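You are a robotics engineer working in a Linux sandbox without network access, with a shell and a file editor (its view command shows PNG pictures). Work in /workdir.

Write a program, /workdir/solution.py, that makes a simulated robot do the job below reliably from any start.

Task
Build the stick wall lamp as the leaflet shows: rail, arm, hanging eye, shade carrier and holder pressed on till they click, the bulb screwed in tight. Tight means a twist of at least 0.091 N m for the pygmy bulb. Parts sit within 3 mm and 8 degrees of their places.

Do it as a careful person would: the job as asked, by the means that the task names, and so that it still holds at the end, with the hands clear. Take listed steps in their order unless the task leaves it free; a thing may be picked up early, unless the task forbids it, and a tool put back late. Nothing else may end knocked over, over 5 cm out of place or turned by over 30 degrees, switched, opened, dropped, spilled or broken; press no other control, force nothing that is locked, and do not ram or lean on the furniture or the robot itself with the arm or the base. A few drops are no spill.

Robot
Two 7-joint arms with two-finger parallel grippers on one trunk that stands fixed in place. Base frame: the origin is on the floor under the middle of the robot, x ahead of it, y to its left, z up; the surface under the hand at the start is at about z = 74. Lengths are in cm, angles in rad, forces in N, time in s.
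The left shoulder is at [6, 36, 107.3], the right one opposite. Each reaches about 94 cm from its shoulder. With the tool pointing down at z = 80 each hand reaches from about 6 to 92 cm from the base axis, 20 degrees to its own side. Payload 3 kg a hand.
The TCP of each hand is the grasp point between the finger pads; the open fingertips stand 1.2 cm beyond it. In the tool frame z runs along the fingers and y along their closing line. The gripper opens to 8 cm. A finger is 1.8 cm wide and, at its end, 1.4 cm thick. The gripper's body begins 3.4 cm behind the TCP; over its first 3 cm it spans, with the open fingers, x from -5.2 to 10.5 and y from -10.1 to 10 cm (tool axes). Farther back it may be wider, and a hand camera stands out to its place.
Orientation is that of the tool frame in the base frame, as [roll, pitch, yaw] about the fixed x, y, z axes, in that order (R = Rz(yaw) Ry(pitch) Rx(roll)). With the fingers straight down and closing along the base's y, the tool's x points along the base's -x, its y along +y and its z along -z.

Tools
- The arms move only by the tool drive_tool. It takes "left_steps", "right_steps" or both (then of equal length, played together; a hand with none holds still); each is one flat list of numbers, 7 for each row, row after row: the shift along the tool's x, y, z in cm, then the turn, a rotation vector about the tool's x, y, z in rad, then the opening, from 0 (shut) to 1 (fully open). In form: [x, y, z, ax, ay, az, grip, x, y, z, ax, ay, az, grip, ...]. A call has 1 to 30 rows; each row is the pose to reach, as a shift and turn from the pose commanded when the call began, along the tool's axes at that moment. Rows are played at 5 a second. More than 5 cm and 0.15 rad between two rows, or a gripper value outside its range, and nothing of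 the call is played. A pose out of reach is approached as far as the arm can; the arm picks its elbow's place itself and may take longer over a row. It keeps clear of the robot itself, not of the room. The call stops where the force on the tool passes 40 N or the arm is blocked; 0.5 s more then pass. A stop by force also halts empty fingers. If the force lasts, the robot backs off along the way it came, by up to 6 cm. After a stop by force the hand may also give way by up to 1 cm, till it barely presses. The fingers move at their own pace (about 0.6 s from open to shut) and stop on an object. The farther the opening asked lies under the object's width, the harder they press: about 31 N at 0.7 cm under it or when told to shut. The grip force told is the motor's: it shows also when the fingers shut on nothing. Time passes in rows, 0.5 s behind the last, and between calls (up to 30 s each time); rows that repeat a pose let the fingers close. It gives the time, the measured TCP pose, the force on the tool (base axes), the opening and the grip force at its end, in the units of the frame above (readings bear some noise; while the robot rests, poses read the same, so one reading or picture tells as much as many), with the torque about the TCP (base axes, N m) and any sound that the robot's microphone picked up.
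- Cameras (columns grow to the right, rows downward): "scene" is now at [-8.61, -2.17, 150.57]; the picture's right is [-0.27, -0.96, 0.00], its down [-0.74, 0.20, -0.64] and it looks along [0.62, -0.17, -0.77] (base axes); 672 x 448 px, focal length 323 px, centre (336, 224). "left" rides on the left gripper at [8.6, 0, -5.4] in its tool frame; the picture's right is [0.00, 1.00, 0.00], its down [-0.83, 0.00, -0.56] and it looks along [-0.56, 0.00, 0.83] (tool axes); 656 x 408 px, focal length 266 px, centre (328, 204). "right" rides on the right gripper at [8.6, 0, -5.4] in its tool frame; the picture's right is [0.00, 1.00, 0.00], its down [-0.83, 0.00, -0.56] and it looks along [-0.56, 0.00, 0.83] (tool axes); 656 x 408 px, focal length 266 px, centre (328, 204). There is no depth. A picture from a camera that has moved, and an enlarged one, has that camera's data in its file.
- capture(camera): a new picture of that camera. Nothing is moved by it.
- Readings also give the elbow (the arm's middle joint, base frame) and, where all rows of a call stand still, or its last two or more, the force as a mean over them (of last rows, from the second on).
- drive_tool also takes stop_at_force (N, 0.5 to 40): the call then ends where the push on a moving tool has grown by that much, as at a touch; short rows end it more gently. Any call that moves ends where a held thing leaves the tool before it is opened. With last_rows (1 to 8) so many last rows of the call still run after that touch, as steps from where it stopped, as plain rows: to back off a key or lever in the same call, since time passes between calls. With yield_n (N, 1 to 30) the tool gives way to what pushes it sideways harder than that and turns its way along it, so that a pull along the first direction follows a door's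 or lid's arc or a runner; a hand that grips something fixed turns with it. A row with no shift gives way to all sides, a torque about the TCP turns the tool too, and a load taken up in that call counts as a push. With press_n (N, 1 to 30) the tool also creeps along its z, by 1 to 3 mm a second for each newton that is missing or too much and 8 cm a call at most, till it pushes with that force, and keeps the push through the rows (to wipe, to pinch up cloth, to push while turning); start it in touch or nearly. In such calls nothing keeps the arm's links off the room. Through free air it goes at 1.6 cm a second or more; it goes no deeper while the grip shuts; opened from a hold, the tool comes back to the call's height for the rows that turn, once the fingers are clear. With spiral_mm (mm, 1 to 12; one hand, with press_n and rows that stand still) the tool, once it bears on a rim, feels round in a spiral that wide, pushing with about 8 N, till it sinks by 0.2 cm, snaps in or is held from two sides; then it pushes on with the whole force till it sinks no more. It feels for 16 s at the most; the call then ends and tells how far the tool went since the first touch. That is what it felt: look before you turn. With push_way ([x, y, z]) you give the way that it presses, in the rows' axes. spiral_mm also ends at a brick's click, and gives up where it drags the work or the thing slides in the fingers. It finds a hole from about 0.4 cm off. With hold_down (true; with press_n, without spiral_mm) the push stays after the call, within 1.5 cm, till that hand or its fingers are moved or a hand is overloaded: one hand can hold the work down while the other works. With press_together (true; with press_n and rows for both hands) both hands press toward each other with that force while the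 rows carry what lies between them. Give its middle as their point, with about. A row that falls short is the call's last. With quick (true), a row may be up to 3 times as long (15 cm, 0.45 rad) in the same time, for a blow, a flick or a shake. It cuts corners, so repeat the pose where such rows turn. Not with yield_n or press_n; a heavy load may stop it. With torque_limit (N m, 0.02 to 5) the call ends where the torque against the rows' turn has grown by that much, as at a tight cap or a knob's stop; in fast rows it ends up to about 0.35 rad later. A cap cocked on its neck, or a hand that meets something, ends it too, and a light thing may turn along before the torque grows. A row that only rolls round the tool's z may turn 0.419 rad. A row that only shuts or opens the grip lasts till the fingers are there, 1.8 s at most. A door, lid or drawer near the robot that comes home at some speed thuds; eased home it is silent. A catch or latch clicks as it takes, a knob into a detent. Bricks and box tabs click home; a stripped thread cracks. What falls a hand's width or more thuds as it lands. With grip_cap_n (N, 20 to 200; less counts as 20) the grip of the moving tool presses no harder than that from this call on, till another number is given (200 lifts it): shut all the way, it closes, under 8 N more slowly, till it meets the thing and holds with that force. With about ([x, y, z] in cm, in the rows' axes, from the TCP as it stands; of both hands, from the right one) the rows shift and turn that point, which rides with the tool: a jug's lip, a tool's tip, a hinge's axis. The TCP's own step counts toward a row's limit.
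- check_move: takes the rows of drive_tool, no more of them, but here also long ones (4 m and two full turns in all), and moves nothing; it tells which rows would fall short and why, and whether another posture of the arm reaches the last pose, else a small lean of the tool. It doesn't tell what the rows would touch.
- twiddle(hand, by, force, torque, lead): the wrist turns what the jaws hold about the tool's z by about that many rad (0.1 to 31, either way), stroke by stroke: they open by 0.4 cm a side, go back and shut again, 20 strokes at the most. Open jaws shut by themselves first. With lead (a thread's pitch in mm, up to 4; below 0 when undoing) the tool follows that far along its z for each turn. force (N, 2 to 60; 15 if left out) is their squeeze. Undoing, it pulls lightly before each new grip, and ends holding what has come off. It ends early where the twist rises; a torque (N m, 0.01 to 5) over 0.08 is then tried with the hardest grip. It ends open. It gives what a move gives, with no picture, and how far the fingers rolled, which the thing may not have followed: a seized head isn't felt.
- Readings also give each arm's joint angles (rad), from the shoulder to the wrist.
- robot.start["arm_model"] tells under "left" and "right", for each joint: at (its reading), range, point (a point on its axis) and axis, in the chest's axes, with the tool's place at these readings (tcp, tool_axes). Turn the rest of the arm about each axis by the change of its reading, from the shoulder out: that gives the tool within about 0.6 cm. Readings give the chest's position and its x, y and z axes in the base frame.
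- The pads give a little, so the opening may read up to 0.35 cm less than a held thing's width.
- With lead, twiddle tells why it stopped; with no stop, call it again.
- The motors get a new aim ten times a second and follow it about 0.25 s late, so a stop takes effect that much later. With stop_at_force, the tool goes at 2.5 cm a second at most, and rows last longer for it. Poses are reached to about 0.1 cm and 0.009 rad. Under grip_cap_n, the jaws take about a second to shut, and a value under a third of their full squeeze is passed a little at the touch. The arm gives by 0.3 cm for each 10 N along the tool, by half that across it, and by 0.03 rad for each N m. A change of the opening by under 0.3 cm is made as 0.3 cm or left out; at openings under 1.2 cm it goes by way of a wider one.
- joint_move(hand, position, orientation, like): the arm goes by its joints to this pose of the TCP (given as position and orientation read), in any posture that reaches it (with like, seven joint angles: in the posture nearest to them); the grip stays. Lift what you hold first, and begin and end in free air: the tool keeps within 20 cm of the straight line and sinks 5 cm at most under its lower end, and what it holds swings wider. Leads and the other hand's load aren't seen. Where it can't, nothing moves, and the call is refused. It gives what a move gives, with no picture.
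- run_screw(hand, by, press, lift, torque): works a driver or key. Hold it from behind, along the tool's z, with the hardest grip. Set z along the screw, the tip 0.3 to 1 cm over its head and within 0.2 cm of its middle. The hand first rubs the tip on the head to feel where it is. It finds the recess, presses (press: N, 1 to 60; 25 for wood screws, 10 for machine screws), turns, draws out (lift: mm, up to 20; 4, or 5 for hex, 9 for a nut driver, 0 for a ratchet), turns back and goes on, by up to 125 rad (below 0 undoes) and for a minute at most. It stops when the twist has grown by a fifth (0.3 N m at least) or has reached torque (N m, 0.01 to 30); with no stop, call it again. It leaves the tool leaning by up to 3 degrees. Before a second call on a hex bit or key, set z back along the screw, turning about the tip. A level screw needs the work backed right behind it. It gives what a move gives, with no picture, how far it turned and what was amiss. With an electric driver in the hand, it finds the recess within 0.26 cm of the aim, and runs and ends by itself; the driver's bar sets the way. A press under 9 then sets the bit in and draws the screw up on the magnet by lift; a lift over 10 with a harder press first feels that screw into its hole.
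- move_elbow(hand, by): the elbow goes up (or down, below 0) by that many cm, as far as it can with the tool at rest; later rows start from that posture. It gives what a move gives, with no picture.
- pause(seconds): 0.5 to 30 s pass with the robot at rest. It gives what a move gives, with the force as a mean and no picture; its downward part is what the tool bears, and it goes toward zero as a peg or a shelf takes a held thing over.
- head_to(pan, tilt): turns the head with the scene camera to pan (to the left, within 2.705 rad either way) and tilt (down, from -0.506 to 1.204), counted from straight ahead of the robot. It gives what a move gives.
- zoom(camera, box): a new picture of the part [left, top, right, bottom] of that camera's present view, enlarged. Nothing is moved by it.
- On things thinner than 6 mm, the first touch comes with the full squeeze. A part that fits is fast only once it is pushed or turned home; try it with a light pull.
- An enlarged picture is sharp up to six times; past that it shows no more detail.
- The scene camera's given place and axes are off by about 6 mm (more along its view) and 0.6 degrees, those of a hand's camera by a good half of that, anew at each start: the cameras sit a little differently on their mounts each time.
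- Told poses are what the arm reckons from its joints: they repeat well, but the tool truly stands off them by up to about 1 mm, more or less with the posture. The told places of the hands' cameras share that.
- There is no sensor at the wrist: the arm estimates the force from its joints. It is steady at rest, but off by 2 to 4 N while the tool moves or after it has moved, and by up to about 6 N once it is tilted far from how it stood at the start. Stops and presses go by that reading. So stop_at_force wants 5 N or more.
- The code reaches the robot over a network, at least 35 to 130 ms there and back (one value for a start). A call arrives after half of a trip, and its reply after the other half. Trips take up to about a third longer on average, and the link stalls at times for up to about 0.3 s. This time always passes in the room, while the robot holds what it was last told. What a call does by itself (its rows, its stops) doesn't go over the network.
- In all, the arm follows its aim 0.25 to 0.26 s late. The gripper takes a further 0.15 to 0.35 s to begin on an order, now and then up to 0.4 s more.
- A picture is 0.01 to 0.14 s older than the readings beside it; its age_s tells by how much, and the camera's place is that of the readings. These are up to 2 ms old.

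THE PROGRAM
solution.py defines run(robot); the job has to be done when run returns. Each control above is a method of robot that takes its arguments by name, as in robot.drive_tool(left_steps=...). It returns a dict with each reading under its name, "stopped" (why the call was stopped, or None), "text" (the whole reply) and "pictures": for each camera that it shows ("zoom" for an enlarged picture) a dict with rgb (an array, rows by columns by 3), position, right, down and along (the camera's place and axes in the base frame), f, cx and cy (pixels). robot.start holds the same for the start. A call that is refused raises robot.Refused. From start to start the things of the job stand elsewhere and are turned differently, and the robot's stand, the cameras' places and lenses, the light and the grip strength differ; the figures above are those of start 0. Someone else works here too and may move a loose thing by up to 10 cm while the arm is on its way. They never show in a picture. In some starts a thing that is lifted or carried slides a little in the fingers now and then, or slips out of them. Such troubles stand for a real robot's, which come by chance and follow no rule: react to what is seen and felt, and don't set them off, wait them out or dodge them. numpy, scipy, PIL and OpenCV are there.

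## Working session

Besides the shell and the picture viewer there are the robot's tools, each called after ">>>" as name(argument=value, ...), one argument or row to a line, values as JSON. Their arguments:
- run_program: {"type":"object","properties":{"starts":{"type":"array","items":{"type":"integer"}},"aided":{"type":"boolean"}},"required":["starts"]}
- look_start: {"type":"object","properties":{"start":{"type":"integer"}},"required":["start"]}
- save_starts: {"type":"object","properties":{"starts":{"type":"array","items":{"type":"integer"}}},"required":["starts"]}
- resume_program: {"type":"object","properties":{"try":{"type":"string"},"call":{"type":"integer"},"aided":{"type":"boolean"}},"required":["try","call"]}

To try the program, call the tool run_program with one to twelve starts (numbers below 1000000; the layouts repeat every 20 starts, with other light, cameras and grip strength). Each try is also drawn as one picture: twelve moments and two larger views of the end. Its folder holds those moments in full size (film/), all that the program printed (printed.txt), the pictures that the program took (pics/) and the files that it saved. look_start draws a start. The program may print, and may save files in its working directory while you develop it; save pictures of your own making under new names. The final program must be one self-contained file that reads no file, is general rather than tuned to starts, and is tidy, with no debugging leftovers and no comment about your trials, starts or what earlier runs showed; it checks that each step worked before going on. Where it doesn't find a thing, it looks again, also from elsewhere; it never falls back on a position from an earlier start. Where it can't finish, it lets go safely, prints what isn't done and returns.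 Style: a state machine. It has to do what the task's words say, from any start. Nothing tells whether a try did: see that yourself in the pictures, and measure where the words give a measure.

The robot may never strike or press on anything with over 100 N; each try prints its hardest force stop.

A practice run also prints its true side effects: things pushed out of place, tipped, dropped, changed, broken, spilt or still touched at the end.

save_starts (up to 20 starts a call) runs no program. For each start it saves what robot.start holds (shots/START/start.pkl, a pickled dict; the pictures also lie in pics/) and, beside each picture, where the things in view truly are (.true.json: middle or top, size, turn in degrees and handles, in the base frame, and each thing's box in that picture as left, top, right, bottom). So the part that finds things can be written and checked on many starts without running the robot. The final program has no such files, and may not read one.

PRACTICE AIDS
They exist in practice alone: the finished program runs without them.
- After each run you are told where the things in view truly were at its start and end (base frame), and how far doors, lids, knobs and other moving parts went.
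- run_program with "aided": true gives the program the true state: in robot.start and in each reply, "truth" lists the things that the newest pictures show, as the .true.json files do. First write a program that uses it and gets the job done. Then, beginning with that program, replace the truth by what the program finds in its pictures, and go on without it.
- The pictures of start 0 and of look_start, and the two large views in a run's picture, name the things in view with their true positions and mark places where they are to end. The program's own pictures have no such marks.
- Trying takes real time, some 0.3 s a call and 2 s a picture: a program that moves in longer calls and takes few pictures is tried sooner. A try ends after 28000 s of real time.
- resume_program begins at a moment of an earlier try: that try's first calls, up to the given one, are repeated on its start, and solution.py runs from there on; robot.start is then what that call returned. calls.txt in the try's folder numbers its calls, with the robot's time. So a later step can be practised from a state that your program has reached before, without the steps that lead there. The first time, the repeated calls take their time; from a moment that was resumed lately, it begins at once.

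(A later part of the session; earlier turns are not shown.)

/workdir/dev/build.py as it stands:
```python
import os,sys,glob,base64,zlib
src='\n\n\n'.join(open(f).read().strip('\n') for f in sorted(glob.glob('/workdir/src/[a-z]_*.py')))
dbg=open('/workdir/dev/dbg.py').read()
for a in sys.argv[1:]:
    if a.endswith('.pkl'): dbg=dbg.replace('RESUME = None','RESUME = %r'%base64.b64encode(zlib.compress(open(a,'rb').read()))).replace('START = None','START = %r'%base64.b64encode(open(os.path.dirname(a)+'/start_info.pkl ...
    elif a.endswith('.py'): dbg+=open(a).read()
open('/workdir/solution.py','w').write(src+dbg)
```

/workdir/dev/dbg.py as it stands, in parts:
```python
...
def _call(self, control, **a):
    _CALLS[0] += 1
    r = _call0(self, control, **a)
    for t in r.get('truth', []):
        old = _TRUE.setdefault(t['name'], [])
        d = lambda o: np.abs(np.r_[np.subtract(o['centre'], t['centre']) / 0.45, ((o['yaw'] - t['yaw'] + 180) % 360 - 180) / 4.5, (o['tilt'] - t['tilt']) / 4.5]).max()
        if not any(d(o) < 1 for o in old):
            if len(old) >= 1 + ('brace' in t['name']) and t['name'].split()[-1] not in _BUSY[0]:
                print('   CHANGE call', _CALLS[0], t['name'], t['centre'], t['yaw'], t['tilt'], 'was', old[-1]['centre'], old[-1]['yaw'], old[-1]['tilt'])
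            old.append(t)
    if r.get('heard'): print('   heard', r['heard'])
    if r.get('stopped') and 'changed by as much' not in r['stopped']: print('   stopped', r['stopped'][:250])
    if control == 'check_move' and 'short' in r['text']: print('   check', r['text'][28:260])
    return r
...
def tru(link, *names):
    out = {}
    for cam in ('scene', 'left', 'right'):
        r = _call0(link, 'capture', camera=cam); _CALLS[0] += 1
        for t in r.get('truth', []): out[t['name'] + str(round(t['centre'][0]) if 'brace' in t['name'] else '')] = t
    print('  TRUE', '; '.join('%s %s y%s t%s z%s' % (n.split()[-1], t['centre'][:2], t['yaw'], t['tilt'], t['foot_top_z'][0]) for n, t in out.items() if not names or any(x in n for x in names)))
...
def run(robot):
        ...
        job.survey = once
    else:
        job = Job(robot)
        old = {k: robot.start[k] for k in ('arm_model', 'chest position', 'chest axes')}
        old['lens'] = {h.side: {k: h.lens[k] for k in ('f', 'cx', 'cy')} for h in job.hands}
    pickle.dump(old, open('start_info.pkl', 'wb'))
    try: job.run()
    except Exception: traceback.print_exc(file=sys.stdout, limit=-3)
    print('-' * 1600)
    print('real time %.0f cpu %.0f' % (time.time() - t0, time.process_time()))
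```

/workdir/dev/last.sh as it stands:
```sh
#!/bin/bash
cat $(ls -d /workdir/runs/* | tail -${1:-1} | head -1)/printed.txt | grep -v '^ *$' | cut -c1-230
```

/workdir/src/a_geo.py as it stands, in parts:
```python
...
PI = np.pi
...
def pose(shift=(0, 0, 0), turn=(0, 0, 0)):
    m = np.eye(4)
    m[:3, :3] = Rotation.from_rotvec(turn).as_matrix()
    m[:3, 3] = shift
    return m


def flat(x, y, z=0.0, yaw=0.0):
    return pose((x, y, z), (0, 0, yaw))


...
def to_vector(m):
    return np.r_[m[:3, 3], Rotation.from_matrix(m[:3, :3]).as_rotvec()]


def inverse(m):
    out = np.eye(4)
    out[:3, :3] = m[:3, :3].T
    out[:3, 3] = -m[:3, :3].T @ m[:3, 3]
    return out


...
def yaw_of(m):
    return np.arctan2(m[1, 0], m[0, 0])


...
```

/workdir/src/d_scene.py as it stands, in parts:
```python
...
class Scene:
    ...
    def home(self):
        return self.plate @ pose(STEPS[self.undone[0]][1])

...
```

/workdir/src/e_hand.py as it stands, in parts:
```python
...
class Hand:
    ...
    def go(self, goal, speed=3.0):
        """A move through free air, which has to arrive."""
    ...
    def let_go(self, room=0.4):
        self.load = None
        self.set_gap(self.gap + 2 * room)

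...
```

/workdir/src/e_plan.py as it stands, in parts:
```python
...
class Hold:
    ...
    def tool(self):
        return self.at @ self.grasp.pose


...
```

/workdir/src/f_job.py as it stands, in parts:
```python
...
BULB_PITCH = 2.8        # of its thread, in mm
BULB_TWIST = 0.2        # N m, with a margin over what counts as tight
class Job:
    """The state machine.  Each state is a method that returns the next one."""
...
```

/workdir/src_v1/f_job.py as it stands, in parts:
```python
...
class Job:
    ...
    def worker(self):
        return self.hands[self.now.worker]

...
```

>>> run_program(
  starts=[14,15],
  aided=true,
)

```text
start 14: the program ran to its end; ended at 584 s after 390 calls; force stops 0; side effects: none; picture: runs/029_start14/film.png
truly, at the start (base frame, cm): slatted back plate middle [46.8, -11.4, 76.6], turned -93.0 degrees; triangle brace middle [46.2, 7.1, 79.1], turned -93.0 degrees; triangle brace middle [53.2, 6.8, 79.1], turned -93.0 degrees; drum shade middle [48.9, -41.1, 81.6], turned -93.0 degrees; notched rail middle [37.3, 9.5, 77.2], turned -93.0 degrees; forked arm middle [52.1, 17.3, 81.8], turned -93.0 degrees; hanging eye middle [41.8, 20.1, 76.5], turned -93.0 degrees; shade carrier middle [36.4, -30.0, 77.2], turned -93.0 degrees; ribbed bulb holder middle [48.4, -30.5, 78.1], turned -93.0 degrees; pygmy bulb middle [36.0, -40.5, 79.1], turned -93.0 degrees; stick wall lamp leaflet middle [74.5, -15.1, 87.3], turned -85.0 degrees; green craft board middle [44.8, -11.3, 76.1], turned -93.0 degrees
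truly, at the end (base frame, cm): slatted back plate middle [47.1, -11.0, 76.6], turned -93.0 degrees; triangle brace middle [46.3, -5.0, 79.7], turned -93.0 degrees; triangle brace middle [48.7, -5.1, 79.7], turned -93.0 degrees; drum shade middle [47.3, -7.1, 94.5], turned -94.0 degrees; notched rail middle [47.2, -9.7, 77.0], turned -93.0 degrees; forked arm middle [47.3, -7.0, 82.5], turned -93.0 degrees; hanging eye middle [47.8, 0.0, 77.1], turned -93.0 degrees; shade carrier middle [47.3, -7.0, 88.5], turned -93.0 degrees; ribbed bulb holder middle [47.3, -7.1, 91.1], turned -93.0 degrees; pygmy bulb middle [47.3, -7.2, 94.3], turned -31.0 degrees; green craft board middle [44.8, -11.3, 76.1], turned -93.0 degrees
 [-0.028 -0.014 -0.104  0.001  0.006  0.006] sup 0.69/213 lamp [-0.426  2.315  0.06   0.001  0.004 -0.015] sup 0.49/180
off [ 0.122  0.005 10.323  0.     0.005  0.006]
measure: slid [ 0.026  0.045  0.125 -0.    -0.008 -0.013] sup 0.82/169 lamp [-0.455  2.288 -0.064  0.001  0.004 -0.017] sup 0.56/117
off [ 0.049  0.004  1.997  0.    -0.009  0.015]
   CHANGE call 372 pygmy bulb [47.4, -7.1, 94.3] -31.0 1 was [47.5, -7.6, 94.3] -34.0 5
in [ 0.139 -0.023  0.066  0.002 -0.    -0.002] [-1.0, 0.7, 6.9] 5
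in [-0.06   0.041  0.037 -0.001 -0.005 -0.002] [-0.4, 2.4, 8.5] 5
inspect (array([-0.015,  0.025, -0.011, -0.001, -0.017, -0.01 ]), '0.80/187') lamp [-0.434  2.285 -0.016] 0.66
inspect (array([ 0.051,  0.014, -0.038,  0.002, -0.005,  0.002]), '0.79/33') (array([ 0.037, -0.007, -0.009, -0.003,  0.007,  0.008]), '0.78/40') lamp [-0.46   2.264 -0.013] 0.71
The lamp is built.
----------------------------------------------------------------------------------------------------------------------------------------------------------------------------------------------------------------------------------------------------------------------------------------------------------------------------------------------------------------------------------------------------------------------------------------------------------------------------------------------------------------------------------------------------------------------------------------------------------------------------------------------------------------------------------------------------------------------------------------------------------------------------------------------------------------------------------------------------------------------------------------------------------------------------------------------------------------------------------------------------------------------------------------------------------------------------------------------------------------------------------------------------------------------------------------------------------------------------------------------------------------------------------------------------------------------------------------------------------------------------------------------------------------------------------------------------------------------------------------------------------------------------------------------------------------------------------------------------------------------------------------------------------------
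real time 585 cpu 50

start 15: the program ran to its end; ended at 663 s after 417 calls; force stops 0; side effects: none; picture: runs/029_start15/film.png
truly, at the start (base frame, cm): slatted back plate middle [57.4, -4.1, 76.6], turned -93.0 degrees; triangle brace middle [56.8, 14.5, 79.1], turned -93.0 degrees; triangle brace middle [63.8, 14.1, 79.1], turned -93.0 degrees; drum shade middle [59.4, -33.7, 81.6], turned -93.0 degrees; notched rail middle [47.9, 16.9, 77.2], turned -93.0 degrees; forked arm middle [62.8, 24.7, 81.8], turned -93.0 degrees; hanging eye middle [52.5, 27.4, 76.5], turned -93.0 degrees; shade carrier middle [47.0, -22.6, 77.2], turned -93.0 degrees; ribbed bulb holder middle [59.0, -23.2, 78.1], turned -93.0 degrees; pygmy bulb middle [46.5, -33.1, 79.1], turned -93.0 degrees; green craft board middle [55.4, -4.0, 76.1], turned -93.0 degrees; stick wall lamp leaflet middle [86.3, -11.0, 87.3], turned -87.0 degrees
truly, at the end (base frame, cm): slatted back plate middle [57.1, -4.1, 76.6], turned -93.0 degrees; triangle brace middle [56.2, 1.9, 79.7], turned -93.0 degrees; triangle brace middle [58.6, 1.8, 79.7], turned -93.0 degrees; drum shade middle [57.4, -0.1, 94.5], turned -92.0 degrees; notched rail middle [57.2, -2.8, 77.0], turned -93.0 degrees; forked arm middle [57.4, -0.1, 82.5], turned -92.0 degrees; hanging eye middle [57.7, 6.9, 77.1], turned -93.0 degrees; shade carrier middle [57.4, -0.1, 88.5], turned -92.0 degrees; ribbed bulb holder middle [57.4, -0.1, 91.1], turned -90.0 degrees; pygmy bulb middle [57.4, -0.2, 94.3], turned 118.0 degrees; green craft board middle [55.4, -4.0, 76.1], turned -93.0 degrees
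76  0.051 -0.003  0.001  0.016] sup 0.55/174
off [-0.024 -0.087 10.371  0.007  0.007 -0.013]
measure: slid [ 0.061  0.032  0.014  0.002 -0.007 -0.012] sup 0.83/176 lamp [-0.     1.8    0.005 -0.003  0.004  0.021] sup 0.70/116
off [-0.007 -0.037  2.032 -0.001  0.004  0.011]
in [-0.085  0.019  0.022 -0.     0.     0.002] [-1.2, -1.0, 1.7] 6
inspect (array([-0.019,  0.   ,  0.001, -0.   ,  0.006,  0.001]), '0.82/192') lamp [0.054 1.799 0.02 ] 0.67
inspect (array([ 0.074, -0.053,  0.007, -0.13 , -0.006, -0.002]), '0.80/36') (array([-0.007, -0.008,  0.003,  0.005,  0.001,  0.003]), '0.77/37') lamp [-0.001  1.732  0.005] 0.72
straighten [-6.059  0.084  4.84   2.451  0.001  1.958]
inspect (array([ 0.108, -0.014, -0.036,  0.004, -0.005, -0.002]), '0.75/32') (array([ 0.014,  0.003, -0.013,  0.004,  0.001,  0.002]), '0.79/37') lamp [0.022 1.723 0.005] 0.71
The lamp is built.
----------------------------------------------------------------------------------------------------------------------------------------------------------------------------------------------------------------------------------------------------------------------------------------------------------------------------------------------------------------------------------------------------------------------------------------------------------------------------------------------------------------------------------------------------------------------------------------------------------------------------------------------------------------------------------------------------------------------------------------------------------------------------------------------------------------------------------------------------------------------------------------------------------------------------------------------------------------------------------------------------------------------------------------------------------------------------------------------------------------------------------------------------------------------------------------------------------------------------------------------------------------------------------------------------------------------------------------------------------------------------------------------------------------------------------------------------------------------------------------------------------------------------------------------------------------------------------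------------------------------------------------------------------------------
real time 730 cpu 55
```

```bash
cd /workdir && grep -v '^ *$' runs/029_start15/printed.txt | cut -c1-200 | grep -v '^in \|^press' | head -150
```

```text
calib left 4 [55.274 -3.955 75.83   0.     0.001 -1.621] [ 0.416 -0.158 -0.679 -0.     0.002 -0.004] 1.6972011512976022
calib right 4 [55.401 -3.953 76.022  0.001 -0.001 -1.62 ] [0.04  0.037 0.401 0.003 0.002 0.002] 1.0020296476856179
  standing 0.97 0.59/781 [-0.001  1.999  0.   ]
  standing 0.99 0.63/280 [-20.498  -8.508  -0.001]
  standing 0.98 0.75/242 [-18.497   0.482  -0.001]
  standing 0.86 0.76/217 [-18.492   7.482   0.   ]
  standing 0.92 0.51/251 [-28.995   5.994   0.001]
  standing 0.96 0.72/86 [-29.998  -4.5     0.003]
  standing 0.89 0.35/131 [-20.511   0.475  -3.112]
  standing 0.88 0.30/130 [-17.348   0.446  -3.091]
  standing 0.87 0.34/100 [-20.862   7.422  -2.995]
  standing 0.98 0.74/411 [19.001 -7.499  1.571]
  standing 0.85 0.21/283 [29.127  5.152  1.942]
  standing 0.99 0.66/221 [18.997  4.486 -0.001]
  standing 0.88 0.23/191 [29.658 -7.316  0.273]
  standing 0.86 0.22/188 [-29.543   6.078   1.573]
  standing 0.98 0.67/128 [29.497 -7.508  1.63 ]
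  standing 0.88 0.25/148 [19.137  4.276  0.903]
  standing 0.85 0.26/126 [-29.232   5.886   0.282]
  standing 0.80 0.54/979 [29.515  5.486 -0.8  ]
===== rail 49.1
plan left c1.1 lean 0.30 sw 0.97 w 0.95 at [0.  0.  1.4] -> left c0.8 lean 0.30 sw 0.97 w 0.95 at [0.  0.  1.4] 
sight [ 0.02   0.011 -0.001  0.     0.     0.   ] 0.86/34
at [-0.012  0.074  0.011 -0.    -0.001  0.003] False 0.03171762292084068
gap 0.92 for 0.95
measure: slid [-0.038 -0.064 -0.023  0.001 -0.001  0.001] sup 0.76/33 lamp [ 0.02   2.007  0.008 -0.    -0.    -0.   ] sup 0.76/108
off [-0.039 -0.092  1.892  0.     0.001  0.005]
   heard snap
   heard pop
   heard snap
inspect (array([-0.014,  0.038, -0.004,  0.007,  0.   ,  0.   ]), '0.77/61') lamp [0.006 1.698 0.01 ] 0.72
===== brace 102.7
plan left c1.0 lean 0.15 sw 0.97 w 0.35 at [1.6 0.  6. ] -> left c0.4 lean 0.15 sw 0.96 w 0.35 at [1.6 0.  6. ] 
sight [0.015 0.042 0.002 0.    0.    0.001] 0.73/40
at [-0.025 -0.013  0.017  0.002  0.001  0.006] False 4.6759916246010365
gap 0.32 for 0.35
measure: slid [ 0.152 -0.028  0.14  -0.    -0.004  0.002] sup 0.80/52 lamp [-0.029  1.729 -0.015 -0.002 -0.001  0.013] sup 0.71/183
off [-0.156 -0.034  1.469 -0.001 -0.003 -0.008]
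inspect (array([-0.036,  0.031, -0.077, -0.002, -0.003, -0.006]), '0.82/48') lamp [0.129 1.706 0.016] 0.71
inspect (array([ 0.072, -0.005, -0.027, -0.001,  0.001, -0.003]), '0.82/62') lamp [0.092 1.672 0.014] 0.74
===== brace 137.2
plan left c0.1 lean 0.00 sw 0.97 w 0.35 at [1.6 0.  6. ] -> left c0.1 lean 0.00 sw 0.96 w 0.35 at [1.6 0.  6. ] 
sight [0.022 0.046 0.002 0.    0.    0.003] 0.79/41
at [-0.02  -0.027  0.014 -0.006 -0.001  0.001] False 4.799999999999998
gap 0.32 for 0.35
measure: slid [ 0.075 -0.012  0.037 -0.001 -0.003  0.   ] sup 0.74/56 lamp [0.135 1.72  0.024 0.001 0.001 0.017] sup 0.73/146
off [-0.097  0.014  1.561  0.003 -0.002  0.002]
inspect (array([-0.008,  0.005, -0.042, -0.003, -0.003,  0.001]), '0.78/55') lamp [0.144 1.678 0.018] 0.73
inspect (array([ 0.05 , -0.01 , -0.019, -0.   ,  0.004, -0.001]), '0.80/62') (array([ 0.033, -0.019, -0.026, -0.001,  0.001,  0.003]), '0.81/63') lamp [0.131 1.655 0.015] 0.77
===== arm 169.4
plan left c0.1 lean 0.00 sw 0.97 w 1.82 at [0.  0.  9.8] -> left c0.1 lean 0.00 sw 0.96 w 1.82 at [0.  0.  9.8] 
sight [ 0.023  0.004  0.013  0.     0.    -0.005] 0.79/56
at [ 0.004 -0.02   0.047 -0.    -0.002 -0.004] False 8.6
gap 1.8 for 1.82
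measure: slid [ 0.035 -0.036 -0.099 -0.005 -0.006 -0.001] sup 0.77/62 lamp [ 0.164  1.715  0.051 -0.001  0.001  0.017] sup 0.70/125
off [-0.057 -0.055  7.49   0.005 -0.004 -0.003]
   heard snap
inspect (array([-0.094,  0.023, -0.01 ,  0.001,  0.011,  0.008]), '0.72/120') lamp [0.237 1.694 0.013] 0.68
===== hanging eye 204.9
   check  row 3 (row 3: the arm would meet the other arm; short by 23.6 cm and 0.0 rad; another posture of the arm reaches the last pose)
plan left c1.1 lean 0.30 sw 0.97 w 1.12 at [-0.2  0.   1.6] -> left c0.8 lean 0.30 sw 0.96 w 1.12 at [-0.2  0.   1.6] 
sight [0.041 0.008 0.    0.    0.    0.009] 0.80/18
at [-0.023  0.014 -0.02   0.001  0.002 -0.   ] False 0.13171762292084055
gap 1.1 for 1.12
measure: slid [ 0.026 -0.067 -0.086 -0.    -0.003  0.   ] sup 0.82/20 lamp [ 0.177  1.693  0.034  0.    -0.001  0.017] sup 0.80/99
off [ 0.024 -0.056  1.955 -0.001 -0.002 -0.005]
   heard snap
inspect (array([-0.037,  0.003,  0.029,  0.015,  0.017, -0.004]), '0.77/30') lamp [0.22  1.788 0.021] 0.77
===== shade carrier 248.2
plan right c3.4 lean 0.00 sw 0.97 w 5.71 at [0.  0.  1.8] -> right c0.1 lean 0.00 sw 0.99 w 5.71 at [0.  0.  1.8] 
sight [-0.007 -0.023 -0.005  0.     0.    -0.001] 0.80/58
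at [ 0.01   0.007 -0.005  0.001 -0.002 -0.001] False 0.5999999999999999
gap 5.68 for 5.71
measure: slid [ 0.016  0.055 -0.024 -0.008 -0.001  0.001] sup 0.81/92 lamp [ 0.236  1.724  0.016 -0.002 -0.002  0.019] sup 0.77/95
off [-0.025 -0.036  2.217 -0.001  0.001 -0.   ]
   heard snap
   CHANGE call 244 triangle brace [59.0, 1.7, 79.7] -92.0 6 was [56.1, 1.8, 79.7] -92.0 0
inspect (array([-0.017,  0.011,  0.045, -0.001, -0.004,  0.038]), '0.83/107') lamp [ 0.209  1.752 -0.024] 0.67
===== holder 290.2
plan right c0.5 lean 0.00 sw 0.18 w 2.90 at [0.  0.  3.3] -> right c0.2 lean 0.00 sw 0.16 w 2.90 at [0.  0.  3.3] 
sight [ 0.037 -0.007 -0.015  0.     0.    -0.   ] 0.83/44
at [-0.029 -0.005 -0.023 -0.002  0.003 -0.   ] False 2.099999999999999
gap 2.91 for 2.9
measure: slid [-0.001  0.036 -0.046 -0.001 -0.002  0.03 ] sup 0.73/35 lamp [ 0.182  1.881  0.012 -0.001  0.001  0.017] sup 0.70/159
off [-0.024  0.008  1.914 -0.001  0.001 -0.072]
measure: slid [-0.026 -0.003  0.038  0.001 -0.002 -0.015] sup 0.76/37 lamp [ 0.159  1.875 -0.003 -0.002  0.001  0.017] sup 0.71/146
off [ 0.037 -0.005  1.262  0.001  0.001  0.013]
   heard snap
inspect (array([ 0.004, -0.006,  0.096,  0.003, -0.001, -0.001]), '0.81/37') lamp [0.139 1.902 0.013] 0.71
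===== bulb 332.6
plan right c0.6 lean 0.00 sw 0.25 w 2.45 at [0.  0.  4.4] -> right c0.1 lean 0.00 sw 0.98 w 2.45 at [0.  0.  4.4] 
sight [ 0.026 -0.038  0.005  0.     0.     0.063] 0.66/30
at [ 0.021  0.008  0.006  0.003  0.006 -0.007] False 3.1999999999999993
gap 2.47 for 2.45
measure: slid [ 0.136  0.031 -0.008 -0.001 -0.032 -0.023] sup 0.62/29 lamp [ 0.227  1.932  0.069  0.001 -0.005  0.009] sup 0.70/80
off [-0.015  0.093  2.654  0.026 -0.026  0.032]
measure: slid [-0.071  0.011 -0.008  0.006  0.028 -0.075] sup 0.70/29 lamp [ 0.239  1.934  0.065  0.001 -0.005  0.01 ] sup 0.71/79
off [-0.116 -0.04   1.983 -0.022  0.019  0.071]
measure: slid [ 0.011  0.011 -0.022  0.    -0.001 -0.057] sup 0.68/29 lamp [ 0.222  1.912  0.066  0.001 -0.004  0.009] sup 0.71/80
off [-0.016  0.057  1.987  0.003  0.002  0.059]
measure: slid [-0.003 -0.006  0.004 -0.001 -0.004  0.001] sup 0.66/29 lamp [ 0.21   1.912  0.068  0.001 -0.003  0.009] sup 0.70/81
off [-0.005  0.055  1.976  0.005 -0.     0.002]
steady 0.3 -1.35 shift [ 0.032 -0.025 -0.008] 0.6431408542375272
twiddle None 5.777
   stopped the twist at the wrist rose to the torque asked for
twiddle the twist at the wrist rose to the torque asked for 3.194
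   stopped the twist at the wrist rose to the torque asked for
twiddle the twist at the wrist rose to the torque asked for 0.035
inspect (array([ 0.017, -0.016, -0.417, -0.016,  0.031, -0.   ]), '0.71/20') lamp [-0.07   1.788  0.011] 0.51
tight 2 9.006 0.035947672030296474
===== shade 560.4
plan right c0.2 lean 0.00 sw 0.96 w 5.60 at [0.  0.  9.6] -> right c0.1 lean 0.01 sw 0.98 w 5.60 at [0.  0.  9.6] 
sight [-0.016  0.036  0.     0.     0.     0.014] 0.69/187
at [-0.003 -0.038 -0.043 -0.002  0.     0.   ] False 8.399999999999999
gap 5.61 for 5.6
measure: slid [-0.096  0.01  -0.024  0.001  0.006  0.01 ] sup 0.68/226 lamp [ 0.04   1.776  0.051 -0.003  0.001  0.016] sup 0.55/174
off [-0.024 -0.087 10.371  0.007  0.007 -0.013]
measure: slid [ 0.061  0.032  0.014  0.002 -0.007 -0.012] sup 0.83/176 lamp [-0.     1.8    0.005 -0.003  0.004  0.021] sup 0.70/116
off [-0.007 -0.037  2.032 -0.001  0.004  0.011]
inspect (array([-0.019,  0.   ,  0.001, -0.   ,  0.006,  0.001]), '0.82/192') lamp [0.054 1.799 0.02 ] 0.67
inspect (array([ 0.074, -0.053,  0.007, -0.13 , -0.006, -0.002]), '0.80/36') (array([-0.007, -0.008,  0.003,  0.005,  0.001,  0.003]), '0.77/37') lamp [-0.001  1.732  0.005] 0.72
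straighten [-6.059  0.084  4.84   2.451  0.001  1.958]
inspect (array([ 0.108, -0.014, -0.036,  0.004, -0.005, -0.002]), '0.75/32') (array([ 0.014,  0.003, -0.013,  0.004,  0.001,  0.002]), '0.79/37') lamp [0.022 1.723 0.005] 0.71
The lamp is built.
--------------------------------------------------------------------------------------------------------------------------------------------------------------------------------------------------------
real time 730 cpu 55
```

```bash
cd /workdir && grep -v '^ *$' runs/029_start14/printed.txt | cut -c1-200 | grep 'Setback\|CHANGE\|heard\|stopped\|check\|=====\|steady\|twiddle\|tight\|plan'
```

```text
===== rail 52.3
plan left c1.5 lean 0.30 sw 0.97 w 0.95 at [0.  0.  1.4] -> left c0.8 lean 0.30 sw 0.97 w 0.95 at [0.  0.  1.4] 
   heard snap
===== brace 106.9
plan left c1.0 lean 0.15 sw 0.97 w 0.35 at [1.6 0.  6. ] -> left c0.4 lean 0.15 sw 0.98 w 0.35 at [1.6 0.  6. ] 
===== brace 145.6
plan left c0.2 lean 0.00 sw 0.97 w 0.35 at [1.6 0.  6. ] -> left c0.1 lean 0.00 sw 0.98 w 0.35 at [1.6 0.  6. ] 
===== arm 179.6
plan left c0.2 lean 0.00 sw 0.96 w 1.82 at [0.  0.  9.8] -> left c0.1 lean 0.00 sw 0.98 w 1.82 at [0.  0.  9.8] 
   heard snap
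===== hanging eye 217.6
plan left c1.4 lean 0.30 sw 0.96 w 1.12 at [-0.2  0.   1.6] -> left c0.9 lean 0.30 sw 0.98 w 1.12 at [-0.2  0.   1.6] 
   heard snap
===== shade carrier 259.5
plan right c4.0 lean 0.15 sw 0.97 w 5.71 at [0.  0.  1.8] -> right c0.4 lean 0.15 sw 0.96 w 5.71 at [0.  0.  1.8] 
   heard snap
===== holder 301.8
plan right c0.8 lean 0.00 sw 0.19 w 2.90 at [0.  0.  3.3] -> right c0.3 lean 0.00 sw 0.17 w 2.90 at [0.  0.  3.3] 
   heard snap
===== bulb 343.0
plan right c6.1 lean 0.00 sw 2.93 w 2.45 at [0.  0.  4.4] -> right c0.2 lean 0.00 sw 0.96 w 2.45 at [0.  0.  4.4] 
steady 0.3 -1.35 shift [-0.022 -0.027 -0.038] 0.6601273446960674
   stopped it has come off its thread and is still held
twiddle it has come off its thread and is still held 5.341
   stopped the twist at the wrist rose to the torque asked for
twiddle the twist at the wrist rose to the torque asked for 3.176
   stopped the twist at the wrist rose to the torque asked for
twiddle the twist at the wrist rose to the torque asked for 0.035
   CHANGE call 333 notched rail [47.2, -9.7, 77.0] -93.0 0 was [46.9, -10.2, 77.1] -93.0 0
   CHANGE call 333 forked arm [47.4, -7.0, 82.5] -93.0 0 was [47.1, -7.5, 82.6] -93.0 1
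   CHANGE call 333 hanging eye [47.8, 0.0, 77.1] -93.0 0 was [47.6, -0.5, 77.2] -93.0 1
tight 2 8.552 -0.06337349002603077
===== shade 517.6
plan right c0.4 lean 0.00 sw 0.95 w 5.60 at [0.  0.  9.6] -> right c0.1 lean 0.00 sw 0.96 w 5.60 at [0.  0.  9.6] 
   CHANGE call 372 pygmy bulb [47.4, -7.1, 94.3] -31.0 1 was [47.5, -7.6, 94.3] -34.0 5
```

```bash
cd /workdir && grep -n "twiddle" -B6 -A3 runs/029_start14/calls.txt | cut -c1-220; grep -n "twiddle" -B1 -A1 runs/027_start2/calls.txt | cut -c1-220;  grep -v '^ *$' runs/029_start15/printed.txt | cut -c1-200 | sed -n 26,40p;  grep -v '^ *$' runs/029_start14/printed.txt | cut -c1-200 | sed -n '/===== bulb/,/===== shade/p'; ls runs/029_start14/st*_7_*
```

```text
324-324 401.5 s zoom
325-325 404.4 s drive_tool
326-326 405.8 s drive_tool
327-327 407.2 s drive_tool
328-328 409.5 s drive_tool
329-329 410.6 s drive_tool
330:330 468.7 s twiddle
331:331 493.6 s twiddle
332:332 505.9 s twiddle
333-333 507.3 s drive_tool
334-334 509.1 s drive_tool
335-335 510.9 s drive_tool
273-273 355.6 s drive_tool
274:274 412.6 s twiddle
275:275 425.3 s twiddle
276-276 426.4 s drive_tool
measure: slid [-0.038 -0.064 -0.023  0.001 -0.001  0.001] sup 0.76/33 lamp [ 0.02   2.007  0.008 -0.    -0.    -0.   ] sup 0.76/108
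off [-0.039 -0.092  1.892  0.     0.001  0.005]
in [-0.003  0.012  0.143  0.     0.001  0.005] [-1.0, -0.3, 0.5] 0
press False [-0.021  0.034  0.122  0.002 -0.001  0.003] [-2.9, 0.7, 11.5] 0
press False [-0.012  0.044  0.112  0.002 -0.001  0.003] [-4.4, 1.7, 15.5] 0
press False [ 0.008  0.058  0.102  0.004 -0.001  0.004] [-6.8, 2.9, 21.1] 0
   heard snap
press False [0.025 0.084 0.002 0.008 0.    0.003] [-7.0, 3.8, 23.5] 1
   heard pop
   heard snap
inspect (array([-0.014,  0.038, -0.004,  0.007,  0.   ,  0.   ]), '0.77/61') lamp [0.006 1.698 0.01 ] 0.72
===== brace 102.7
plan left c1.0 lean 0.15 sw 0.97 w 0.35 at [1.6 0.  6. ] -> left c0.4 lean 0.15 sw 0.96 w 0.35 at [1.6 0.  6. ] 
sight [0.015 0.042 0.002 0.    0.    0.001] 0.73/40
at [-0.025 -0.013  0.017  0.002  0.001  0.006] False 4.6759916246010365
===== bulb 343.0
plan right c6.1 lean 0.00 sw 2.93 w 2.45 at [0.  0.  4.4] -> right c0.2 lean 0.00 sw 0.96 w 2.45 at [0.  0.  4.4] 
sight [0.023 0.012 0.008 0.    0.    0.121] 0.68/30
at [-0.024 -0.079  0.043 -0.003 -0.003 -0.002] False 3.200000000000001
gap 2.5 for 2.45
measure: slid [ 0.083  0.013  0.026 -0.033 -0.009 -0.05 ] sup 0.69/29 lamp [ 0.012  2.382  0.098  0.001 -0.005 -0.013] sup 0.67/80
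off [ 0.06  -0.181  2.596 -0.034  0.013  0.049]
measure: slid [-0.012  0.019  0.017 -0.002  0.009  0.026] sup 0.69/29 lamp [ 0.019  2.341  0.056 -0.001 -0.005 -0.015] sup 0.69/79
off [-0.024 -0.02   2.018 -0.002 -0.007 -0.026]
in [-0.038  0.006 -0.063 -0.002  0.001 -0.004] [-0.2, 0.4, 6.5] 5
steady 0.3 -1.35 shift [-0.022 -0.027 -0.038] 0.6601273446960674
   stopped it has come off its thread and is still held
twiddle it has come off its thread and is still held 5.341
   stopped the twist at the wrist rose to the torque asked for
twiddle the twist at the wrist rose to the torque asked for 3.176
   stopped the twist at the wrist rose to the torque asked for
twiddle the twist at the wrist rose to the torque asked for 0.035
   CHANGE call 333 notched rail [47.2, -9.7, 77.0] -93.0 0 was [46.9, -10.2, 77.1] -93.0 0
   CHANGE call 333 forked arm [47.4, -7.0, 82.5] -93.0 0 was [47.1, -7.5, 82.6] -93.0 1
   CHANGE call 333 hanging eye [47.8, 0.0, 77.1] -93.0 0 was [47.6, -0.5, 77.2] -93.0 1
inspect (array([ 0.23 ,  0.135, -0.593,  0.006,  0.033,  0.   ]), '0.65/18') lamp [-0.446  2.334 -0.007] 0.43
tight 2 8.552 -0.06337349002603077
===== shade 517.6
runs/029_start14/st_282_7_approach.pkl
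runs/029_start14/st_295_7_pick.pkl
runs/029_start14/st_300_7_carry.pkl
runs/029_start14/st_307_7_align.pkl
runs/029_start14/st_311_7_align.pkl
runs/029_start14/st_315_7_insert.pkl
runs/029_start14/st_316_7_steady.pkl
runs/029_start14/st_327_7_tighten.pkl
```

```bash
cd /workdir && python3 - <<'EOF'
s=open('/workdir/dev/dbg.py').read()
s=s.replace("print('   heard', r['heard'])","print('   heard', r['heard'], _CALLS[0], control)")
open('/workdir/dev/dbg.py','w').write(s)
EOF
cat > dev/x5.py <<'EOF'

def _t(self):
    hand, holding, scene = self.worker, self.worker.partner, self.scene
    F = lambda: (self.link.readings['right_force'], self.link.readings['left_force'], self.link.readings['left_torque'])
    tru(self.link, 'bulb', 'plate', 'carrier'); print(F(), hand.angles)
    axis = flat(*scene.home[:2, 3], 0, yaw_of(hand.tool)) @ pose((0, 0, hand.tool[2, 3]), PI * X)
    print('move', to_vector(inverse(hand.tool) @ axis))
    hand.let_go(0.3)
    hand.go(axis, 0.3)
    tru(self.link, 'bulb', 'plate', 'carrier'); print(F())
    for k in range(7):
        t = self.link.readings['t']
        r = self.link("twiddle", hand=hand.side, by=2, force=15, torque=BULB_TWIST, lead=BULB_PITCH)
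        print(r['t'] - t, r['stopped'], r['fingers rolled'], r['strokes'], hand.tool[:3, 3], hand.gap, F())
        tru(self.link, 'bulb', 'plate', 'carrier')
        if k == 0: print(r['text'])
Job.tighten = _t
EOF
python3 dev/build.py runs/029_start14/st_327_7_tighten.pkl dev/x5.py; sed -i "s/print('-' \* 1600)/print('-' * 2300)/" dev/dbg.py
```

```text
(no output)
```

>>> resume_program(
  try="029_start14",
  call=327,
  aided=true,
)

```text
start 14: the program ran to its end; ended at 561 s after 36 calls; force stops 0; side effects: wl holder is still touched; picture: runs/030_start14/film.png
truly, at the start (base frame, cm): slatted back plate middle [46.8, -11.4, 76.6], turned -93.0 degrees; triangle brace middle [46.2, 7.1, 79.1], turned -93.0 degrees; triangle brace middle [53.2, 6.8, 79.1], turned -93.0 degrees; drum shade middle [48.9, -41.1, 81.6], turned -93.0 degrees; notched rail middle [37.3, 9.5, 77.2], turned -93.0 degrees; forked arm middle [52.1, 17.3, 81.8], turned -93.0 degrees; hanging eye middle [41.8, 20.1, 76.5], turned -93.0 degrees; shade carrier middle [36.4, -30.0, 77.2], turned -93.0 degrees; ribbed bulb holder middle [48.4, -30.5, 78.1], turned -93.0 degrees; pygmy bulb middle [36.0, -40.5, 79.1], turned -93.0 degrees; stick wall lamp leaflet middle [74.5, -15.1, 87.3], turned -85.0 degrees; green craft board middle [44.8, -11.3, 76.1], turned -93.0 degrees
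truly, at the end (base frame, cm): slatted back plate middle [47.0, -10.9, 76.6], turned -94.0 degrees; triangle brace middle [46.2, -4.8, 79.7], turned -94.0 degrees; triangle brace middle [48.6, -5.0, 79.7], turned -93.0 degrees; drum shade middle [48.9, -41.1, 81.6], turned -93.0 degrees; notched rail middle [47.1, -9.6, 77.0], turned -94.0 degrees; forked arm middle [47.3, -6.9, 82.6], turned -94.0 degrees; hanging eye middle [47.7, 0.1, 77.1], turned -94.0 degrees; shade carrier middle [47.3, -7.1, 88.6], turned -94.0 degrees; ribbed bulb holder middle [47.4, -7.4, 91.2], turned -94.0 degrees; pygmy bulb middle [47.4, -7.7, 94.4], turned -33.0 degrees; green craft board middle [44.8, -11.3, 76.1], turned -93.0 degrees; stick wall lamp leaflet middle [74.5, -15.1, 87.3], turned -85.0 degrees
[47.2, -10.1, 77.0] -94.0 0
   stopped the twist at the wrist rose to the torque asked for
13.200000000000045 the twist at the wrist rose to the torque asked for 0.192 2 [-3.474  2.519 20.684] 3.82 ([-0.2, 0.1, 0.0], [2.1, 0.2, 4.9], [-0.23, 0.29, -0.36])
  TRUE plate [47.0, -10.9] y-94.0 t0 z75.9; carrier [47.3, -7.1] y-94.0 t5 z87.0; holder [47.4, -7.4] y-93.0 t7 z88.9; bulb [47.4, -7.7] y-33.0 t7 z91.0
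   CHANGE call 360 forked arm [47.3, -6.9, 82.6] -94.0 1 was [47.4, -7.4, 82.5] -93.0 0
   stopped the twist at the wrist rose to the torque asked for
19.399999999999977 the twist at the wrist rose to the torque asked for 0.035 2 [-3.485  2.539 20.734] 3.83 ([-0.2, 0.5, 1.7], [2.5, -0.2, 4.5], [-0.21, 0.13, -0.37])
  TRUE plate [47.0, -10.9] y-94.0 t0 z75.9; carrier [47.3, -7.1] y-94.0 t5 z87.0; holder [47.4, -7.4] y-94.0 t7 z88.8; bulb [47.4, -7.7] y-33.0 t7 z91.0
----------------------------------------------------------------------------------------------------------------------------------------------------------------------------------------------------------------------------------------------------------------------------------------------------------------------------------------------------------------------------------------------------------------------------------------------------------------------------------------------------------------------------------------------------------------------------------------------------------------------------------------------------------------------------------------------------------------------------------------------------------------------------------------------------------------------------------------------------------------------------------------------------------------------------------------------------------------------------------------------------------------------------------------------------------------------------------------------------------------------------------------------------------------------------------------------------------------------------------------------------------------------------------------------------------------------------------------------------------------------------------------------------------------------------------------------------------------------------------------------------------------------------------------------------------------------------------------------------------------------------------------------------------------
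real time 326 cpu 2
```

```bash
cd /workdir && dev/last.sh | cut -c1-330 | head -60
```

```text
  TRUE plate [47.1, -11.4] y-94.0 t0 z75.9; carrier [47.4, -7.4] y-94.0 t0 z87.1; holder [47.4, -7.4] y-93.0 t1 z88.9; bulb [47.4, -7.3] y145.0 t1 z91.5
([-0.4, -0.5, 3.5], [1.1, 1.2, 0.3], [-0.1, 0.35, -0.25]) [ 1.152  0.019 -0.541  2.368 -0.017  0.731 -0.859]
move [ 0.142  0.038 -0.001 -0.032 -0.002  0.   ]
  TRUE plate [47.1, -11.4] y-94.0 t0 z75.9; carrier [47.4, -7.4] y-94.0 t0 z87.1; holder [47.4, -7.4] y-93.0 t1 z88.9; bulb [47.4, -7.3] y145.0 t1 z91.5
([1.0, 0.2, 0.7], [0.8, 0.3, 0.8], [-0.18, 0.33, -0.32])
   CHANGE call 336 pygmy bulb [47.4, -7.4, 94.8] 108.0 1 was [47.4, -7.3, 94.7] 145.0 1
   heard pop 336 twiddle
   stopped it has come off its thread and is still held
11.5 it has come off its thread and is still held 0.541 2 [-3.556  1.724 20.225] 2.43 ([-0.1, 0.3, 1.1], [2.7, -0.6, 4.8], [-0.09, 0.21, -0.4])
  TRUE plate [47.2, -11.1] y-94.0 t0 z75.9; carrier [47.4, -7.3] y-94.0 t1 z87.2; holder [47.4, -7.4] y-93.0 t1 z89.0; bulb [47.4, -7.4] y108.0 t1 z91.5
t: 422.3
left_position: [47.34, -7.42, 91.76]
left_orientation: [3.122, 1.347, 1.808]
left_force: [2.7, -0.6, 4.8]
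left_torque: [-0.09, 0.21, -0.4]
left_finger_gap: 2.92
left_grasp_force: 29.0
left_joint angles: [-0.539, 1.365, 1.131, 2.419, -0.483, -0.572, -1.098]
left_elbow: [37.03, 45.82, 110.39]
right_position: [46.67, -7.88, 96.24]
right_orientation: [3.121, 0.033, -2.646]
right_force: [-0.1, 0.3, 1.1]
right_torque: [-0.06, 0.12, 0.12]
right_finger_gap: 2.43
right_grasp_force: 17.0
right_joint angles: [1.1, -0.021, -0.499, 2.409, 0.012, 0.717, 0.096]
right_elbow: [12.51, -31.91, 139.0]
chest position: [0.01, 0.01, 107.29]
chest axes: [[1.0, 0.0, 0.0], [0.0, 1.0, 0.0], [0.0, 0.0, 1.0]]
head pan, tilt: [-0.136, 0.927]
heard: pop
fingers rolled: 0.541
strokes: 2
stopped: it has come off its thread and is still held
   CHANGE call 340 shade carrier [47.3, -7.1, 88.6] -94.0 5 was [47.4, -7.4, 88.5] -94.0 0
   CHANGE call 340 ribbed bulb holder [47.4, -7.3, 91.2] -93.0 6 was [47.4, -7.4, 91.1] -93.0 1
   CHANGE call 340 pygmy bulb [47.4, -7.7, 94.7] -30.0 6 was [47.4, -7.4, 94.8] 108.0 1
39.39999999999998 None 2.007 4 [-3.329  2.636 20.654] 5.84 ([0.2, 0.0, -0.3], [0.6, -1.5, 5.3], [-0.28, 0.25, -0.2])
  TRUE plate [47.1, -11.1] y-94.0 t0 z75.9; carrier [47.3, -7.1] y-94.0 t5 z87.0; holder [47.4, -7.3] y-93.0 t6 z88.9; bulb [47.4, -7.7] y-30.0 t6 z91.3
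   CHANGE call 344 pygmy bulb [47.5, -7.8, 94.6] -144.0 7 was [47.4, -7.7, 94.7] -30.0 6
22.400000000000034 None 2.007 2 [-3.425  2.772 20.714] 3.82 ([-2.0, -0.5, 1.1], [2.9, -0.2, 4.8], [-0.24, 0.24, -0.48])
  TRUE plate [47.1, -11.0] y-94.0 t0 z75.9; carrier [47.3, -7.1] y-94.0 t5 z87.0; holder [47.4, -7.3] y-93.0 t7 z88.8; bulb [47.5, -7.8] y-144.0 t7 z91.2
   CHANGE call 348 pygmy bulb [47.5, -7.7, 94.5] 102.0 7 was [47.5, -7.8, 94.6] -144.0 7
22.19999999999999 None 2.007 3 [-3.432  2.692 20.724] 3.81 ([-1.5, -1.7, -0.2], [3.4, -0.4, 5.0], [-0.21, 0.2, -0.46])
  TRUE plate [47.1, -11.0] y-94.0 t0 z75.9; carrier [47.3, -7.1] y-94.0 t5 z87.0; holder [47.4, -7.3] y-93.0 t7 z88.8; bulb [47.5, -7.7] y102.0 t7 z91.2
   CHANGE call 352 triangle brace [46.3, -4.8, 79.7] -94.0 0 was [48.7, -5.4, 79.7] -93.0 0
   CHANGE call 352 pygmy bulb [47.5, -7.7, 94.4] -11.0 7 was [47.5, -7.7, 94.5] 102.0 7
22.099999999999966 None 2.007 3 [-3.464  2.52  20.674] 3.82 ([-0.4, 0.2, 0.8], [2.2, -0.1, 5.5], [-0.19, 0.44, -0.41])
  TRUE plate [47.1, -11.0] y-94.0 t0 z75.9; carrier [47.3, -7.1] y-94.0 t5 z87.0; holder [47.4, -7.3] y-93.0 t7 z88.8; bulb [47.5, -7.7] y-11.0 t7 z91.0
   CHANGE call 356 slatted back plate [47.0, -10.9, 76.6] -94.0 0 was [47.1, -11.4, 76.6] -94.0 0
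   CHANGE call 356 notched rail [47.1, -9.6, 77.0] -94.0 0 was [47.2, -10.1, 77.0] -94.0 0
   stopped the twist at the wrist rose to the torque asked for
13.200000000000045 the twist at the wrist rose to the torque asked for 0.192 2 [-3.474  2.519 20.684] 3.82 ([-0.2, 0.1, 0.0], [2.1, 0.2, 4.9], [-0.23, 0.29, -0.36])
  TRUE plate [47.0, -10.9] y-94.0 t0 z75.9; carrier [47.3, -7.1] y-94.0 t5 z87.0; holder [47.4, -7.4] y-93.0 t7 z88.9; bulb [47.4, -7.7] y-33.0 t7 z91.0
   CHANGE call 360 forked arm [47.3, -6.9, 82.6] -94.0 1 was [47.4, -7.4, 82.5] -93.0 0
   stopped the twist at the wrist rose to the torque asked for
19.399999999999977 the twist at the wrist rose to the torque asked for 0.035 2 [-3.485  2.539 20.734] 3.83 ([-0.2, 0.5, 1.7], [2.5, -0.2, 4.5], [-0.21, 0.13, -0.37])
  TRUE plate [47.0, -10.9] y-94.0 t0 z75.9; carrier [47.3, -7.1] y-94.0 t5 z87.0; holder [47.4, -7.4] y-94.0 t7 z88.8; bulb [47.4, -7.7] y-33.0 t7 z91.0
--------------------------------------------------------------------------------------------------------------------------------------------------------------------------------------------------------------------------------------
real time 326 cpu 2
```

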